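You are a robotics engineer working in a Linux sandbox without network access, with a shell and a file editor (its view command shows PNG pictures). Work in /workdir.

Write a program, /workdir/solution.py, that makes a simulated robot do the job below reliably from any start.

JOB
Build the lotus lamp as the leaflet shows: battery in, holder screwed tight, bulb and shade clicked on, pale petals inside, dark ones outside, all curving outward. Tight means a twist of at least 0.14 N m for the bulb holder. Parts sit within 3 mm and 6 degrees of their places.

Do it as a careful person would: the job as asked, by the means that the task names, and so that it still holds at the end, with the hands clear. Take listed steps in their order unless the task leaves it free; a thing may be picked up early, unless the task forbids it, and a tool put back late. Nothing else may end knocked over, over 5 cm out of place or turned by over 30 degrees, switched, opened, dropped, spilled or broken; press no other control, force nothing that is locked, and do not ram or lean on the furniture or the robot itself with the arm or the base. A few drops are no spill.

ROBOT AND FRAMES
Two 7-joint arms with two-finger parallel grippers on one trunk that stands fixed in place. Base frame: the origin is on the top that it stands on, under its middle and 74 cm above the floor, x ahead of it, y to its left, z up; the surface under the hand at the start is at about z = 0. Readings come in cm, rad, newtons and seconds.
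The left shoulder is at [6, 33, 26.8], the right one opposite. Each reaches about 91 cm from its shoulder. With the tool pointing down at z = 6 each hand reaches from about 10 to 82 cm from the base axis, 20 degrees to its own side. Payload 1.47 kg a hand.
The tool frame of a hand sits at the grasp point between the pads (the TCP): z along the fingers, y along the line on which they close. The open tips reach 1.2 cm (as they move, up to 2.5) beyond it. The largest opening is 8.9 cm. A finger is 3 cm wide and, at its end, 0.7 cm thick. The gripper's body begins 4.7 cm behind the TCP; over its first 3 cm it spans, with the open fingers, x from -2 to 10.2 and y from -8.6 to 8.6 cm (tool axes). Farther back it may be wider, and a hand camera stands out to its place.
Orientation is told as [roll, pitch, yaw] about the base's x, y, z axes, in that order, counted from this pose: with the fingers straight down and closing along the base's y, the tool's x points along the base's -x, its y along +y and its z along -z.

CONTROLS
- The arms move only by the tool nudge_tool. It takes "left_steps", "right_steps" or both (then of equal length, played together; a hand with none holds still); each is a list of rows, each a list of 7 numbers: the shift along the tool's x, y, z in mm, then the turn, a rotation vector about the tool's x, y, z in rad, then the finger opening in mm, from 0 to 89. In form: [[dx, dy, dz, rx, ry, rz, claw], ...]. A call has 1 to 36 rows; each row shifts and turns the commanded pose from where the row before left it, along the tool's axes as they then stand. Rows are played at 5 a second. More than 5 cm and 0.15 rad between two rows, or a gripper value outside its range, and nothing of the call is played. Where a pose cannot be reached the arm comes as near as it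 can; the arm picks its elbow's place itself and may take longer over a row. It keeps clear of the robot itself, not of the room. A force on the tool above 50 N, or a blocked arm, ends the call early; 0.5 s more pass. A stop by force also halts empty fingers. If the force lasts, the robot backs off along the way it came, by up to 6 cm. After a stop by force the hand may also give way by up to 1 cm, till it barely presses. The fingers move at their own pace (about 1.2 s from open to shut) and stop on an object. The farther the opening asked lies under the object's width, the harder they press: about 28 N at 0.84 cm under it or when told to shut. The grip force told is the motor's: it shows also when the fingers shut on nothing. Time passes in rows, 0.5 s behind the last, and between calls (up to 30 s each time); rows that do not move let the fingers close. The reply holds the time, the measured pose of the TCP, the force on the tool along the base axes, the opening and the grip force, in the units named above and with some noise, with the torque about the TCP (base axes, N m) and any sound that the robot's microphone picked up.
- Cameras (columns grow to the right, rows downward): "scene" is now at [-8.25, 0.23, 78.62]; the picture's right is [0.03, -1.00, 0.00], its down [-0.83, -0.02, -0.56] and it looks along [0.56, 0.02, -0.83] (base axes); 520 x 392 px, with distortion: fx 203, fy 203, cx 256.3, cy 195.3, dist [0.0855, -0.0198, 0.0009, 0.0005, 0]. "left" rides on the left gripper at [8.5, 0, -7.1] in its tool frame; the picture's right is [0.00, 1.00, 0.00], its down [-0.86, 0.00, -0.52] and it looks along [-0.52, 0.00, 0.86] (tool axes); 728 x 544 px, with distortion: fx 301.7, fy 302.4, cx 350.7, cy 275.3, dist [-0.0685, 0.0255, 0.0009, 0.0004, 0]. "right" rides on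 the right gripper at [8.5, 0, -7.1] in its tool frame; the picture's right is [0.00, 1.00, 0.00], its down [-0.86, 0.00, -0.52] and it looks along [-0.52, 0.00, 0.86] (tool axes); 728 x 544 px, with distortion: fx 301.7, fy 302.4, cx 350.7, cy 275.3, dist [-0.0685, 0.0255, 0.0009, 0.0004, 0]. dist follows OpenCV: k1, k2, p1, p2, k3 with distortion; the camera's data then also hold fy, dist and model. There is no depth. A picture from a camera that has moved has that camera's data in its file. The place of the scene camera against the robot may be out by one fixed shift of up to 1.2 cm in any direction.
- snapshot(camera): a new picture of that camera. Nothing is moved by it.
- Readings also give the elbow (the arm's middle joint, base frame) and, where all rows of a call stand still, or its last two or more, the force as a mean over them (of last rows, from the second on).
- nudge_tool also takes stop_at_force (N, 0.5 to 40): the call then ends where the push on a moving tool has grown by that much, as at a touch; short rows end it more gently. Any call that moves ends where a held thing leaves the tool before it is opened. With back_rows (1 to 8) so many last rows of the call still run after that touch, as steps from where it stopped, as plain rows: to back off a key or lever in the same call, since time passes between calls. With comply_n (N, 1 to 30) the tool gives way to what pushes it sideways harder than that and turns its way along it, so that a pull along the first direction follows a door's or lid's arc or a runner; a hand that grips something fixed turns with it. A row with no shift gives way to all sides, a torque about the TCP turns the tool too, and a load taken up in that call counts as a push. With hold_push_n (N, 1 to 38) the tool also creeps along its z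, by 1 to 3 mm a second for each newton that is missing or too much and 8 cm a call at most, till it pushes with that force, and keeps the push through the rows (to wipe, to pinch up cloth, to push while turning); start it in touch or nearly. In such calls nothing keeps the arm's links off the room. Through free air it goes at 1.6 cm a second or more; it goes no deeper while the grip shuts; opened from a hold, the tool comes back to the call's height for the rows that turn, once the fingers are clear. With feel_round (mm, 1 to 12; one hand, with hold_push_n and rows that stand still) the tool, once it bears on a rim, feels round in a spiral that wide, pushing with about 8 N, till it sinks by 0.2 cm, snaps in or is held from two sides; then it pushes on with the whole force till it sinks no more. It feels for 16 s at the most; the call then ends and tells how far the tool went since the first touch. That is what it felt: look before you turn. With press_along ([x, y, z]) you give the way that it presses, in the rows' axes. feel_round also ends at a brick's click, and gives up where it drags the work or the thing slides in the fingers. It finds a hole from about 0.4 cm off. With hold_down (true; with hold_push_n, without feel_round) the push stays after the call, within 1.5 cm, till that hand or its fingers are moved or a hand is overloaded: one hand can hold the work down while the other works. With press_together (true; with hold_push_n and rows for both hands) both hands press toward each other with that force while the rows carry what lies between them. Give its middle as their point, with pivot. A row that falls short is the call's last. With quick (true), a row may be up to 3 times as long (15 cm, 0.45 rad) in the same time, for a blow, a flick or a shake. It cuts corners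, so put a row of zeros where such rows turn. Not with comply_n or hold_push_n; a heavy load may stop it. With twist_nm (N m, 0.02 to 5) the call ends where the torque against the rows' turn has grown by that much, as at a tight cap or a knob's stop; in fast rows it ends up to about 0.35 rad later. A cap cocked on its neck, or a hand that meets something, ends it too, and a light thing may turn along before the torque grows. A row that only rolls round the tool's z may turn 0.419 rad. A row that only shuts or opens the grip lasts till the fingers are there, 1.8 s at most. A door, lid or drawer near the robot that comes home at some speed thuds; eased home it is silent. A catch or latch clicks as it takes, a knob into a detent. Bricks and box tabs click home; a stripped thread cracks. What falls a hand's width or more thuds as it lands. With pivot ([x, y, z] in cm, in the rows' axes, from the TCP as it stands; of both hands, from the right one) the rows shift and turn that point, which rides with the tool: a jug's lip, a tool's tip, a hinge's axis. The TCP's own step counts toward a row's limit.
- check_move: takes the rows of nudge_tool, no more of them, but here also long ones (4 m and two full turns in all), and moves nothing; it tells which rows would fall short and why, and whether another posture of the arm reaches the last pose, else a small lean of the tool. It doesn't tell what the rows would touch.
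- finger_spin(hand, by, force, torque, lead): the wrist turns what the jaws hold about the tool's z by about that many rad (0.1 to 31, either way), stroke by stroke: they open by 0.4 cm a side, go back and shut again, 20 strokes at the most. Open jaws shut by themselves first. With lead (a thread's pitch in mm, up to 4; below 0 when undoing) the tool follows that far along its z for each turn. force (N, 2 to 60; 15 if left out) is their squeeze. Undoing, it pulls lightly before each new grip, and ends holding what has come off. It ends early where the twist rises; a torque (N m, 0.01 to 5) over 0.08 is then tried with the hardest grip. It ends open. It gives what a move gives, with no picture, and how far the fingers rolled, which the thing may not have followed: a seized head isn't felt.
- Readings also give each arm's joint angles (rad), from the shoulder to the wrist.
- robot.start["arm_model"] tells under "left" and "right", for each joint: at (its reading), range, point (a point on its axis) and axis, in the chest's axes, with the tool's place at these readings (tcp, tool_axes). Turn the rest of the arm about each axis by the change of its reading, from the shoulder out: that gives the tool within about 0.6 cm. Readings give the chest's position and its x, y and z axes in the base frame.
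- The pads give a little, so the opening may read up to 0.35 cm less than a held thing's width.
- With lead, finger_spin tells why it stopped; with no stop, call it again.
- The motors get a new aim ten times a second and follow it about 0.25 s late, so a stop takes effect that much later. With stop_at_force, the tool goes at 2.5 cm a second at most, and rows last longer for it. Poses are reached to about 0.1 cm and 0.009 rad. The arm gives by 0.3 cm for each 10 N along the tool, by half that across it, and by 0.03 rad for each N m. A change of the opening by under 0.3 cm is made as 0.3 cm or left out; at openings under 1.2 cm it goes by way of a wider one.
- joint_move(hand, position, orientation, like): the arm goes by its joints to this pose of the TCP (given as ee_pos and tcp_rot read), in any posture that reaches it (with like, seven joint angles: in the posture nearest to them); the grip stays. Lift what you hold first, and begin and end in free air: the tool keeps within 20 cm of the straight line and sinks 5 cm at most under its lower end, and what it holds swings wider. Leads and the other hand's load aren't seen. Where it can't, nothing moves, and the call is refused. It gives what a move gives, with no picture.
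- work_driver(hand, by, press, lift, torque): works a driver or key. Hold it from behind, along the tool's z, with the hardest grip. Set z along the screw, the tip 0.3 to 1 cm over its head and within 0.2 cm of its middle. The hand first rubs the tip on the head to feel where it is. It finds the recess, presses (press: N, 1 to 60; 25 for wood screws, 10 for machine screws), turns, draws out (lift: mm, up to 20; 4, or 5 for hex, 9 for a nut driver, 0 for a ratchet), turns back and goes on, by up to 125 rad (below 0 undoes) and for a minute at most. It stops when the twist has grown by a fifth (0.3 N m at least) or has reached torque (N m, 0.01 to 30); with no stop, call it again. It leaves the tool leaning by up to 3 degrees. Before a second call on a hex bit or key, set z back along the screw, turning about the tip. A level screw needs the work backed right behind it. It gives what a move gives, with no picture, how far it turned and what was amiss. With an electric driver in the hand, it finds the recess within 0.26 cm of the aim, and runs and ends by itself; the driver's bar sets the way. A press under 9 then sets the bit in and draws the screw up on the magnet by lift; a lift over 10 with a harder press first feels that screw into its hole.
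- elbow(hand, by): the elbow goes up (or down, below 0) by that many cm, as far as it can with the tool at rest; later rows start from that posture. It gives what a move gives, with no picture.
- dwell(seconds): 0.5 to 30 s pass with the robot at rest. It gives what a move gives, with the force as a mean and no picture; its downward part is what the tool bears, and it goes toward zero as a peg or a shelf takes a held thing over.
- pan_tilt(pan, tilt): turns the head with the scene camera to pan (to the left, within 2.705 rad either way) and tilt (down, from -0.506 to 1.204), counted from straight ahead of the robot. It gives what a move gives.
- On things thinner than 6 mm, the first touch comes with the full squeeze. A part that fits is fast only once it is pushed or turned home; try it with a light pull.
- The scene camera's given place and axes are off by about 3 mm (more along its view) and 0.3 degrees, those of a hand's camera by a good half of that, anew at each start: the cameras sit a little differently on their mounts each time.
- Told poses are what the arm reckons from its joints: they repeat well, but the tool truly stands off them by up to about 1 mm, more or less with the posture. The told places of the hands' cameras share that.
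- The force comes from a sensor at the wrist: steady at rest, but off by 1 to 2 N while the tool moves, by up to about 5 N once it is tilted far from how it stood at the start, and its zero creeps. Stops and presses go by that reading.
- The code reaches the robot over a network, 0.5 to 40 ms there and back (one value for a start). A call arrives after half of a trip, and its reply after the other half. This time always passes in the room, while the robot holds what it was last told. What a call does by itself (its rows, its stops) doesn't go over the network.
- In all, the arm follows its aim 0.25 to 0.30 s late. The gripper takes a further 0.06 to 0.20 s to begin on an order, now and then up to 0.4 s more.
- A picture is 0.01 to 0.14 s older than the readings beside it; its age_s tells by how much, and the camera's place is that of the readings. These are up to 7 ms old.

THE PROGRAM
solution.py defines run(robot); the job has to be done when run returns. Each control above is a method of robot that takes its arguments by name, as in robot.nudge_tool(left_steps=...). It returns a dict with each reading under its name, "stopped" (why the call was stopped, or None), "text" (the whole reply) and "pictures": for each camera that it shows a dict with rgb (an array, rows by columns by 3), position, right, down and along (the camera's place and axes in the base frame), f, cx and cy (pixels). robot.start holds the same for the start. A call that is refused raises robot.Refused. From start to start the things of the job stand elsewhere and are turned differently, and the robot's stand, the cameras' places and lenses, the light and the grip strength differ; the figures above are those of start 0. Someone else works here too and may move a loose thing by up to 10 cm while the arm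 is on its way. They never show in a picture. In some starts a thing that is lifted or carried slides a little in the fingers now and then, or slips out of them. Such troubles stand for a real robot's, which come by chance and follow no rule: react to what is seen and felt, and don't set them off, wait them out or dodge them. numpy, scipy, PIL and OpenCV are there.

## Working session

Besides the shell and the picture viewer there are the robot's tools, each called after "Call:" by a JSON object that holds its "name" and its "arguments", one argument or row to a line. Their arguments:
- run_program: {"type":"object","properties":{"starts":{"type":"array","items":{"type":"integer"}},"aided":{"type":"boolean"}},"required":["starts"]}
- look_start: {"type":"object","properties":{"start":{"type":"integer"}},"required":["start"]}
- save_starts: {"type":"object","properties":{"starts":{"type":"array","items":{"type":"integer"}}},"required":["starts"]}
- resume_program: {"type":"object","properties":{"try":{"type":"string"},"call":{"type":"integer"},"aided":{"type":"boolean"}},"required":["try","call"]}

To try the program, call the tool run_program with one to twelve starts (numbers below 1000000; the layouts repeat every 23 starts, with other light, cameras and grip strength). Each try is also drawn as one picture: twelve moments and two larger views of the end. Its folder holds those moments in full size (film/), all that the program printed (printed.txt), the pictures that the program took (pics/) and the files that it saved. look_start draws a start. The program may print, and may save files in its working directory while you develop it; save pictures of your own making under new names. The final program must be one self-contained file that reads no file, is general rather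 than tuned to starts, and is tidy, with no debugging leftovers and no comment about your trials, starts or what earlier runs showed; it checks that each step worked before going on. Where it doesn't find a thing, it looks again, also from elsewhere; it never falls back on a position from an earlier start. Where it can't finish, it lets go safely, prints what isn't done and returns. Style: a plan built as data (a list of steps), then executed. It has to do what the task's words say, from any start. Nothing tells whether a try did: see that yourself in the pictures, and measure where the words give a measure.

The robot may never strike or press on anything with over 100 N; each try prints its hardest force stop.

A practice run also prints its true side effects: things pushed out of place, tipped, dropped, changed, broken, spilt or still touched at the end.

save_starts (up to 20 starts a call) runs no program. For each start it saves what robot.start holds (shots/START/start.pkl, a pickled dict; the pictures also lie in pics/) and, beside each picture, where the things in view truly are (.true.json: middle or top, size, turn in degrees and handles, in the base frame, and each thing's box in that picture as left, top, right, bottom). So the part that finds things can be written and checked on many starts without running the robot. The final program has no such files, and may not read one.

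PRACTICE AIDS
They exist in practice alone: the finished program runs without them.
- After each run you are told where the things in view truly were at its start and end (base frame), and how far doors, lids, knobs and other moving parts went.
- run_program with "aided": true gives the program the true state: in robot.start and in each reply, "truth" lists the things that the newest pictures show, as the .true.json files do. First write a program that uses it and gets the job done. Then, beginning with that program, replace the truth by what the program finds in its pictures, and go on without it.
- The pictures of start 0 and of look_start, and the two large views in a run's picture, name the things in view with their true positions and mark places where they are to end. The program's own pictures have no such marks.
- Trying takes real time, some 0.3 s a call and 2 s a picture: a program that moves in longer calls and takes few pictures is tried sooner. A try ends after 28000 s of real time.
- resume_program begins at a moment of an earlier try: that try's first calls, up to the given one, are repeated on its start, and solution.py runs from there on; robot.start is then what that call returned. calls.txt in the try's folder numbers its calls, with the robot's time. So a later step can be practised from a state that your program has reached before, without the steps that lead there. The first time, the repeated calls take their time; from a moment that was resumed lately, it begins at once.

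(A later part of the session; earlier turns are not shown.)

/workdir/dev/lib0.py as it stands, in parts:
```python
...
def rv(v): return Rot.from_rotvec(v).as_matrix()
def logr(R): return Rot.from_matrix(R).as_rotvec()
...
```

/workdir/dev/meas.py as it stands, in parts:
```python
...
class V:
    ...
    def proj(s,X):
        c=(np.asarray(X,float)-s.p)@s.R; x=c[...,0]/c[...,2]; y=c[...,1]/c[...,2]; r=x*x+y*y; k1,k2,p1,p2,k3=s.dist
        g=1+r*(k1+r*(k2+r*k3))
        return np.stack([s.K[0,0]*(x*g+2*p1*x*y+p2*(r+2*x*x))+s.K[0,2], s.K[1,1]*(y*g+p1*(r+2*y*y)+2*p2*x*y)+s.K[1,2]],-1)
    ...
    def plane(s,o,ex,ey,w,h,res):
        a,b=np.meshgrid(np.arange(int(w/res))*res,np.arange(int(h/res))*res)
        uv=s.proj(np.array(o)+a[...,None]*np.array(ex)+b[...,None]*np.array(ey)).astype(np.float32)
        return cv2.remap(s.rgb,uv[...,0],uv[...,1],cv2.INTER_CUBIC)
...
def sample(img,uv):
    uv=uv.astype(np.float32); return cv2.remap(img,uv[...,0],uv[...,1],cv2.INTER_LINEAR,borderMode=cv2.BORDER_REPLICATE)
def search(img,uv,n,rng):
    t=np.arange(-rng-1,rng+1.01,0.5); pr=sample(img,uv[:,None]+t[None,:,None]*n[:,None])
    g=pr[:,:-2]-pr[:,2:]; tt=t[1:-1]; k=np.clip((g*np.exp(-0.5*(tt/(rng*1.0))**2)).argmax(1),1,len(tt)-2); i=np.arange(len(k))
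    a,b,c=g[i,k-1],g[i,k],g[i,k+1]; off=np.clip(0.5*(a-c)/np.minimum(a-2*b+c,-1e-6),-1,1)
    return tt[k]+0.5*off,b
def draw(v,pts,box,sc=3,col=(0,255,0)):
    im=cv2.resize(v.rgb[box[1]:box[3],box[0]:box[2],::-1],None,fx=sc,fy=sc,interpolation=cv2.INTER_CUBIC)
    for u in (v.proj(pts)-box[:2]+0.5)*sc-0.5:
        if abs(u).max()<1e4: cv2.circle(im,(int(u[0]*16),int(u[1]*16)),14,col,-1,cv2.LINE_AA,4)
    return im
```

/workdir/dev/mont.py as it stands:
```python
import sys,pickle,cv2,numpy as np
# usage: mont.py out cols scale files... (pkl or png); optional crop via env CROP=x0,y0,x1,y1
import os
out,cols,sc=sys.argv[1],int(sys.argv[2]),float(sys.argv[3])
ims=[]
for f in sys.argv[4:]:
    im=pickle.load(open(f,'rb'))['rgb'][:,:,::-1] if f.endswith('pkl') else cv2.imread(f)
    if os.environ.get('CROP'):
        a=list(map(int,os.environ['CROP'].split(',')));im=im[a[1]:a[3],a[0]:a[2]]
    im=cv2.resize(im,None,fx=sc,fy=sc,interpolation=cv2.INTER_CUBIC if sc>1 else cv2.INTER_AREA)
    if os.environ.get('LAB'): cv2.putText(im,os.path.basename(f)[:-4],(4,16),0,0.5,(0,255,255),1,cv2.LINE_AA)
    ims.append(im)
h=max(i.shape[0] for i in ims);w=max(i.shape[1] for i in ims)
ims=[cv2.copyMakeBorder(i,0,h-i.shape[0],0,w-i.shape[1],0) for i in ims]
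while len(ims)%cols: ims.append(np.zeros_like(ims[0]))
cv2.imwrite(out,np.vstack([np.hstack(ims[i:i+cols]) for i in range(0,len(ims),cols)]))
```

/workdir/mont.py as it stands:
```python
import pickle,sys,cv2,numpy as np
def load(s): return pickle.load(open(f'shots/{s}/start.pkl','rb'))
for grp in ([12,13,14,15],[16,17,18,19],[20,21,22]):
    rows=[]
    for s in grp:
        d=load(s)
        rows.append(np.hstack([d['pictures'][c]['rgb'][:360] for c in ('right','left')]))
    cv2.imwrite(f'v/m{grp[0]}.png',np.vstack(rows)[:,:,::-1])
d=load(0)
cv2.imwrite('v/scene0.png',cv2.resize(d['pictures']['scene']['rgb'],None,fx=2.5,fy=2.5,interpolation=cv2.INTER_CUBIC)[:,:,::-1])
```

```bash
cd /workdir; R=$(ls -d runs/*start0 | tail -1); echo $R; grep -E "^\(|dwell|TOUCH|still|STOP|width" $R/log.txt | cut -c1-130|head -60; grep -E "^(left|right) at" $R/log.txt | tail -22 | cut -c1-120;  LAB=1 python3 dev/mont.py v/a.png 3 0.7 $R/{grip,p0,p2,p4,p5,dlift,d0,d2,d4}.pkl
```

```text
runs/008_start0
(0, 0, 0) [36.02, -12.04, 20.09] [-0.005, -0.001, -2.998] 8.1
(0, 0, 0) [36.03, -12.03, 20.09] [-0.005, -0.002, -2.997] 8.9
(10, 0, 0) [36.99, -11.89, 20.06] [-0.005, -0.002, -2.997] 9.7
(-10, 0, 0) [36.0, -12.03, 20.06] [-0.005, 0.0, -2.997] 10.5
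(0, 0, 0) [36.01, -12.02, 20.06] [-0.005, -0.002, -2.997] 11.3
(0, 0, 10) [35.97, -12.04, 19.12] [-0.004, -0.002, -2.998] 12.1
(0, 0, -10) [35.97, -12.02, 20.11] [-0.005, 0.0, -2.998] 12.8
(0, 0.5, 0) [35.96, -12.01, 20.1] [-0.005, -0.002, -2.997] 13.6
(0, 0.5, 0) [35.96, -12.12, 20.08] [-0.005, -0.002, -2.998] 14.4
(0, 0.5, 0) [35.96, -12.11, 20.08] [-0.005, -0.002, -2.997] 15.2
(0, -1.5, 0) [35.96, -12.0, 20.11] [-0.005, -0.002, -2.997] 16.0
(0, 0, 0) [35.97, -12.01, 20.11] [-0.005, -0.002, -2.997] 16.8
dwell [35.96, -12.01, 20.11] [-0.005, -0.002, -2.997] 18.3
right width 8.89 0.0 [-0.1, 0.0, 0.1]
STOP stopped in row 21 (right hand): the force on the tool changed by as much as was asked; the commanded pose now lies on the row
TOUCH 89 [31.0, -4.99, 2.17] [-0.2, 0.2, 0.4] 8.89
  still [31.0, -4.99, 2.17] [0.0, 0.3, 0.5]
right width 6.01 0.1 [-0.2, 0.1, 0.2]
STOP stopped in row 12 (right hand): the force on the tool changed by as much as was asked; the commanded pose now lies on the row
TOUCH 60 [31.01, -4.99, 3.04] [-0.5, -0.6, 1.2] 6.01
  still [31.02, -4.97, 3.04] [-0.2, -0.4, 0.8]
right width 4.49 0.1 [0.0, 0.0, 0.1]
STOP stopped in row 9 (right hand): the force on the tool changed by as much as was asked; the commanded pose now lies on the row'
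TOUCH 45 [30.98, -5.0, 3.28] [-0.3, 0.1, 0.4] 4.49
  still [30.98, -5.0, 3.28] [0.0, -0.1, 0.7]
right width 3.0 0.0 [0.1, 0.0, -0.1]
STOP stopped in row 8 (right hand): the force on the tool changed by as much as was asked; the commanded pose now lies on the row'
TOUCH 30 [30.99, -5.03, 3.4] [-0.3, -0.3, 0.7] 3.0
  still [30.99, -5.03, 3.4] [0.0, 0.0, 0.4]
right width 1.6 0.0 [0.1, -0.1, -0.1]
STOP stopped in row 8 (right hand): the force on the tool changed by as much as was asked; the commanded pose now lies on the row'
TOUCH 16 [30.95, -4.94, 3.45] [0.0, 0.0, 0.5] 1.6
  still [30.95, -4.94, 3.45] [0.2, -0.2, 0.5]
right width 0.0 22.9 [0.3, -0.1, -0.1]
STOP stopped in row 8 (right hand): the force on the tool changed by as much as was asked; the commanded pose now lies on the row'
TOUCH 0 [30.98, -5.0, 3.36] [-0.1, 0.1, 0.8] 0.0
  still [30.98, -5.01, 3.36] [-0.4, -0.1, 0.5]
right width 2.03 28.2 [-0.1, -0.4, 1.0]
left_gripper_width: 8.89
right_gripper_width: 1.99
left width 8.89 0.1 [-1.5, -0.4, -0.6]
left width 8.89 0.2 [-1.6, -0.4, -0.7]
left width 8.89 0.0 [-1.5, -0.4, -0.7]
STOP stopped in row 4 (left hand): the arm was blocked (forearm on something outside); the commanded pose is now the measured one
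left width 8.89 0.0 [-1.9, -0.5, -0.9]
left width 8.89 0.0 [-1.0, -0.1, -0.4]
left width 8.89 0.0 [-0.6, 0.0, -0.3]
left width 8.89 0.1 [-1.4, -0.3, -0.7]
STOP stopped in row 6 (left hand): the arm was blocked (upper arm on something outside); the commanded pose is now the measured on
left width 1.6 27.0 [-10.0, -0.1, 3.9]
STOP stopped in row 4 (left hand): the arm was blocked (upper arm on something outside); the commanded pose is now the measured on
right width 1.99 28.2 [-1.2, -0.3, -1.6]
right width 1.99 27.8 [-1.1, 0.3, -1.8]
right width 1.99 28.1 [-0.6, -0.1, -2.0]
STOP stopped in row 1 (right hand): the arm was blocked (upper arm on something outside); the commanded pose is now the measured o
right width 1.99 27.7 [-0.7, 0.0, -2.1]
right width 1.99 27.9 [-1.2, -0.1, -1.6]
right at [40.03 -7.89 29.95] err [ 0.03  0.11 -0.05] [ 0.002 -0.005 -0.005] F [0.0, 0.2, 0.1] w 1.99 t 70.6
left at [45.01 30.   30.03] err [0.01 0.   0.03] [0.001 0.002 0.004] F [-0.9, 0.0, -0.2] w 8.89 t 72.5
left at [44.94  0.91 18.97] err [-0.054  0.003 -0.024] [-0.001 -0.001  0.   ] F [-1.6, -0.3, -0.3] w 8.89 t 74.5
left at [44.97 -3.11 20.52] err [-0.024  0.026  0.034] [ 0.008 -0.001 -0.003] F [-1.5, -0.3, -0.8] w 8.89 t 76.1
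left at [41.96  4.94 27.41] err [-0.034  0.033 -0.084] [-0.003 -0.001  0.002] F [-1.9, -0.1, -0.8] w 8.89 t 78.1
left at [47.12 -2.94 18.8 ] err [-0.872  1.053  1.574] [0.006 0.074 0.   ] F [-1.8, -0.5, -0.9] w 8.89 t 80.5
left at [48.09  1.73 26.97] err [ 0.091  0.112 -0.041] [ 0.003 -0.005  0.006] F [-0.9, -0.1, -0.3] w 8.89 t 83.3
left at [51.9   0.92 31.4 ] err [-0.102 -0.086  0.059] [-0.     0.005 -0.002] F [-0.7, -0.1, -0.2] w 8.89 t 85.3
left at [51.23  0.07 21.38] err [ 0.062  0.039 -0.114] [-0.003 -0.001  0.   ] F [-1.5, -0.3, -0.8] w 8.89 t 88.4
left at [45.   25.04 32.1 ] err [0.   0.04 0.1 ] [-0.005 -0.001 -0.002] F [-0.8, -0.1, -0.1] w 8.89 t 91.4
right at [ 39.99 -30.02  29.94] err [-0.01 -0.02 -0.06] [ 0.001 -0.002 -0.004] F [-0.3, -0.2, 0.3] w 1.99 t 93.2
left at [38.36 24.79 22.31] err [3.336 0.01  2.221] [ 0.133 -0.129  0.034] F [-0.9, 0.0, 0.3] w 3.0 t 96.0
left at [39.92 24.83 12.46] err [ 0.029  0.05  -0.059] [-0.003  0.002 -0.   ] F [-0.5, -0.1, 0.4] w 3.0 t 97.7
left at [40.19 24.73 16.78] err [ 0.299 -0.05   0.261] [-0.031 -0.004  0.003] F [-0.7, -0.1, -0.2] w 0.51 t 100.5
left at [41.22 24.88 26.19] err [ 1.329  0.1   -6.329] [-0.001 -0.001 -0.002] F [-0.6, 0.1, 0.0] w 0.51 t 102.6
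left at [41.03  5.01 34.99] err [ 0.03  0.01 -0.01] [0.001 0.    0.   ] F [-0.3, 0.2, -0.2] w 0.51 t 104.3
right at [ 45.03 -30.02  30.  ] err [ 0.03 -0.02  0.  ] [-0.001  0.003 -0.002] F [-0.7, -0.2, -0.6] w 1.99 t 107.3
right at [43.   -2.87 21.58] err [0.006 0.037 0.086] [ 0.002 -0.002 -0.001] F [-1.1, 0.1, -1.5] w 1.99 t 109.2
right at [42.96  1.86 23.37] err [-0.033  0.014  0.035] [-0.005  0.002  0.002] F [-1.2, 0.3, -1.7] w 1.99 t 111.0
right at [47.96  1.3  22.4 ] err [ 0.017 -0.073 -0.086] [ 0.004 -0.006  0.001] F [-0.9, -0.5, -1.8] w 1.99 t 113.5
right at [47.76  1.59 22.55] err [9.339 0.523 0.064] [-1.392 -0.002 -0.176] F [-0.9, -0.1, -1.9] w 1.99 t 116.0
right at [43.02 -7.02 33.43] err [ 0.026 -0.113 -0.064] [ 0.001 -0.001 -0.   ] F [-1.1, 0.1, -1.3] w 1.99 t 118.4
```

View /workdir/v/a.png

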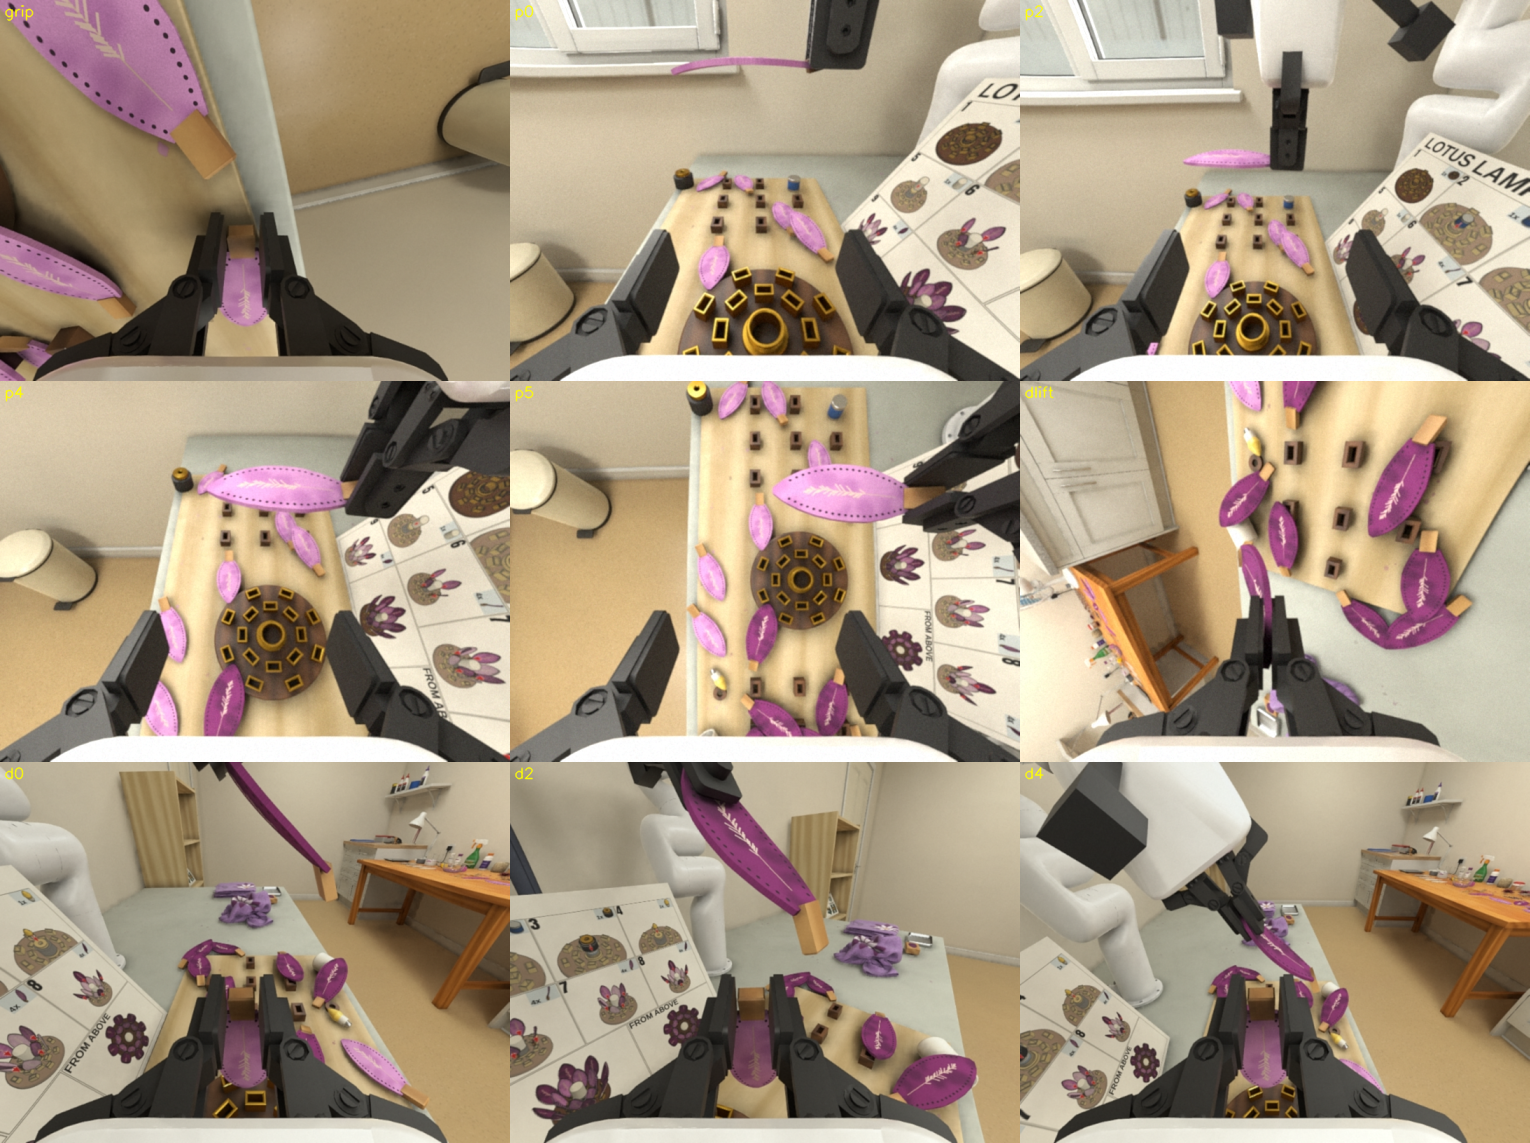

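```bash
cd /workdir
cd dev; python3 - <<'E'
from meas import *
R='/workdir/runs/008_start0/'
p,Rr=pickle.load(open(R+'pose.pk','rb'));print(p,Rr)
ims=[]
o=p+Rr@np.array([2.5,0,0]);
for n in ('p0','p1'):
    ims.append(V(R+n+'.pkl').plane(o,-Rr[:,0],Rr[:,2],14,4.5,0.02))
ims.append(V(R+'p5.pkl').plane(p+Rr@np.array([2.5,-3,2.0]),-Rr[:,0],Rr[:,1],14,6,0.02))
a=np.vstack(ims)
p,Rr=pickle.load(open(R+'posel.pk','rb'));print(p,Rr)
b=np.vstack([V(R+n+'.pkl').plane(p+Rr@np.array([0,-4,-1]),Rr[:,2],Rr[:,1],14,7.5,0.02) for n in ('d0','d1')])
im=np.hstack([a,b[:len(a)]]).copy()
for k in range(0,im.shape[1],50): im[::3,k]=(0,255,0)
for k in range(0,im.shape[0],50): im[k,::3]=(0,255,0)
cv2.imwrite('../v/a.png',im[:,:,::-1])
E
```

```text
[40.02 -7.9  29.94] [[-0.995  0.103 -0.002]
 [ 0.103  0.995  0.001]
 [ 0.002  0.001 -1.   ]]
[41.03  5.01 34.99] [[ 0.    -0.842  0.54 ]
 [-1.    -0.     0.   ]
 [ 0.    -0.54  -0.842]]
```

View /workdir/v/a.png

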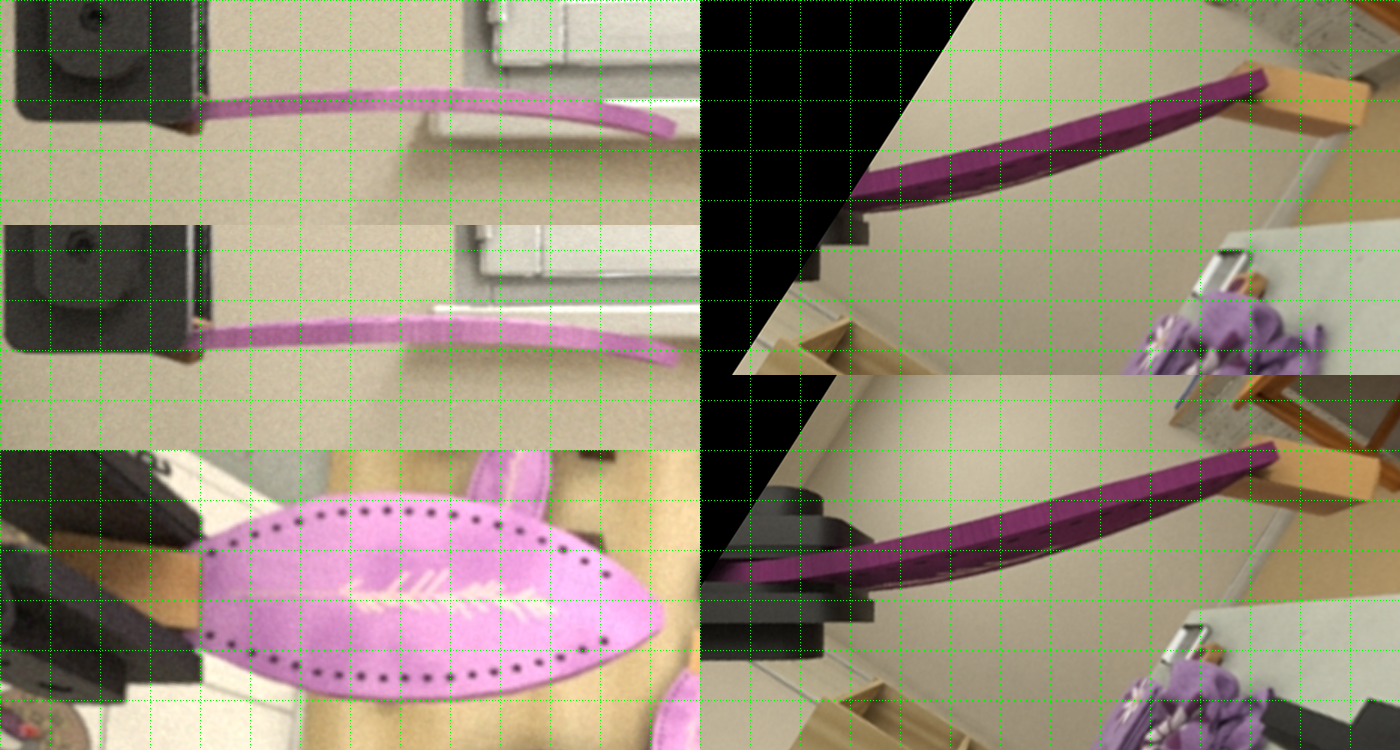

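```bash
cd /workdir/dev; cat > m_petal.py <<'E'
from meas import *
R='/workdir/runs/008_start0/'
U=np.array([0,.04,.1,.2,.3,.4,.5,.6,.7,.8,.88,.95,1.0])
def sections(s):
    tw,tt,tl,z0,H,a1,a2,a3,t=s[:9];w=s[9:]
    y=a1*U+a2*U**2+a3*U**3;z=z0+H*U;dy=(a1+2*a2*U+3*a3*U**2)/H;n=np.c_[0*U,np.ones(len(U)),-dy]/np.sqrt(1+dy**2)[:,None]
    c=np.c_[0*U,y,z];ex=np.array([1.,0,0])
    S=np.stack([c+sx*w[:,None]*ex+sy*t/2*n for sx,sy in((1,1),(-1,1),(-1,-1),(1,-1))],1)
    T=np.array([[[sx*tw/2,sy*tt/2,z] for sx,sy in((1,1),(-1,1),(-1,-1),(1,-1))] for z in(0,tl)])
    return np.concatenate([S,T])
NB=len(U)
segs=[(i,i+1,0) for i in range(NB-1)]+[(NB,NB+1,1)]
def sil(v,W):
    uv=v.proj(W);m=np.zeros((2,544*2,728*2),np.uint8);H=[]
    for a,b,c in segs:
        ids=np.r_[a*4:a*4+4,b*4:b*4+4];p=uv.reshape(-1,2)[ids].astype(np.float32);h=cv2.convexHull(p,returnPoints=False)[:,0];H.append((ids[h],c))
        cv2.fillConvexPoly(m[c],np.round((p[h]*2+0.5)*16).astype(np.int32),1,8,4)
    out=[];F=uv.reshape(-1,2)
    for h,c in H:
        cen=F[h].mean(0)
        for a,b in zip(h,np.roll(h,-1)):
            d=F[b]-F[a];L=np.linalg.norm(d)
            if L<2: continue
            n=np.array([d[1],-d[0]])/L;n*=np.sign(n@(F[a]-cen))
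            k=max(1,int(L/4))
            for f in (np.arange(k)+.5)/k:
                q=F[a]+f*d;o=np.round((q+1.5*n)*2).astype(int);i=np.round((q-1.5*n)*2).astype(int)
                if 8<q[0]<720 and 4<q[1]<320 and not m[:,o[1],o[0]].any() and not m[1-c,i[1],i[0]]: out.append((a,b,f,*n,c))
    return np.array(out)
def fit(vs,x,iters=(8,6,4,3,2,2,2)):
    x0=x.copy()
    def W(x): return sections(x[6:])@rv(x[3:6]).T+x[:3]
    for rng in iters:
        obs=[]
        for v in vs:
            o=sil(v,W(x));a,b=o[:,0].astype(int),o[:,1].astype(int);F=W(x).reshape(-1,3);uv=v.proj(F[a]*(1-o[:,2:3])+F[b]*o[:,2:3]);n=o[:,3:5]
            f=cv2.GaussianBlur(v.rgb.astype(np.float32),(0,0),0.7);S=f.sum(2)+40
            pur=300*(f[...,0]*.4+f[...,2]*.6-f[...,1])/S;org=300*(f[...,0]-f[...,1])/S
            d,g=search(pur,uv,n,rng);d2,g2=search(org,uv,n,rng);tab=o[:,5]==1;d[tab]=d2[tab];g[tab]=g2[tab]*1.5
            dark=sample(S,(uv+3*n)[None])[0]<260
            obs.append((a,b,o[:,2:3],uv+d[:,None]*n,n,(g>3)&~dark))
        def res(x):
            F=W(x).reshape(-1,3)
            r=[((v.proj(F[a]*(1-f)+F[b]*f)-t)*n).sum(1)[ok] for v,(a,b,f,t,n,ok) in zip(vs,obs)]
            return np.r_[np.concatenate(r),(x[6:]-x0[6:])/np.r_[.1,.05,.1,.1,1,3,3,3,.1,np.ones(NB)*.5],np.diff(np.diff(x[15:])/np.diff(U))*0.1]
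        s=least_squares(res,x,loss='cauchy',f_scale=rng/4);x=s.x
    print(x,np.median(abs(s.fun)));S=sections(x[6:]).reshape(-1,3);print('size',S.max(0)-S.min(0),'centre',(S.max(0)+S.min(0))/2)
    ims=[]
    for v in vs:
        o=sil(v,W(x));a,b=o[:,0].astype(int),o[:,1].astype(int);F=W(x).reshape(-1,3);c=np.clip(v.proj(F.mean(0)).astype(int),[130,90],[590,400])
        ims.append(draw(v,F[a]*(1-o[:,2:3])+F[b]*o[:,2:3],[c[0]-130,c[1]-90,c[0]+130,c[1]+90],1.4))
    return x,ims
w=np.interp(U,[0,.1,.2,.3,.4,.5,.6,.7,.8,.9,1],[1,1.55,1.9,2.12,2.2,2.17,2.05,1.8,1.45,.95,.2])
p,Rr=pickle.load(open(R+'pose.pk','rb'))
B=Rr@np.c_[[0,-1,0],[0,0,-1],[-1,0,0]]
if np.linalg.det(B)<0: B[:,0]*=-1
B=B@rv([0.29,0,0])
x=np.r_[p+Rr@[0.8,0,1.6],logr(B),1.6,.8,2.4,2.3,9.1,3.3,0.4,-1.3,.38,w]
xp,i1=fit([V(R+f'p{i}.pkl') for i in (0,1,2,4,5,6)],x)
p,Rr=pickle.load(open(R+'posel.pk','rb'))
z=Rr@np.array([0,-0.16,-0.98]);z/=np.linalg.norm(z);B=np.c_[[0,1,0],np.cross(z,[0,1,0]),z]
x=np.r_[p+Rr@[0,-1.85,12.3],logr(B),1.6,.8,2.4,2.3,10.3,5.5,0.5,-1.7,.38,w*2.7/2.2]
xd,i2=fit([V(R+f'd{i}.pkl') for i in (0,1,2,3,4)]+[V(R+'d2.pkl')],x,(12,10,8,6,4,3,2,2,2))
ims=i1+i2;cv2.imwrite('../v/a.png',np.vstack([np.hstack(ims[i:i+4]) for i in(0,4,8)]));np.savez('petal0.npz',xp=xp,xd=xd)
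E
python3 m_petal.py
```

```text
[39.203 -7.989 28.456  1.483  1.39   0.968  1.589  0.8    2.424  2.358  8.947  4.051 -0.474 -0.859  0.39   1.002  1.173  1.421  1.741  1.955  1.992
  1.963  1.827  1.638  1.365  0.958  0.498  0.289] 0.45636451989199656
size [ 3.985  3.312 11.317] centre [0.    1.256 5.658]
[49.062  5.279 25.694 -0.244 -0.317  1.544  1.613  0.794  2.391  2.269  9.931  6.067 -0.265 -1.406  0.348  1.225  1.403  1.702  2.099  2.417  2.523
  2.525  2.429  2.292  1.926  1.319  0.713  0.263] 0.32405649743803444
size [ 5.049  4.966 12.223] centre [0.    2.086 6.111]
```

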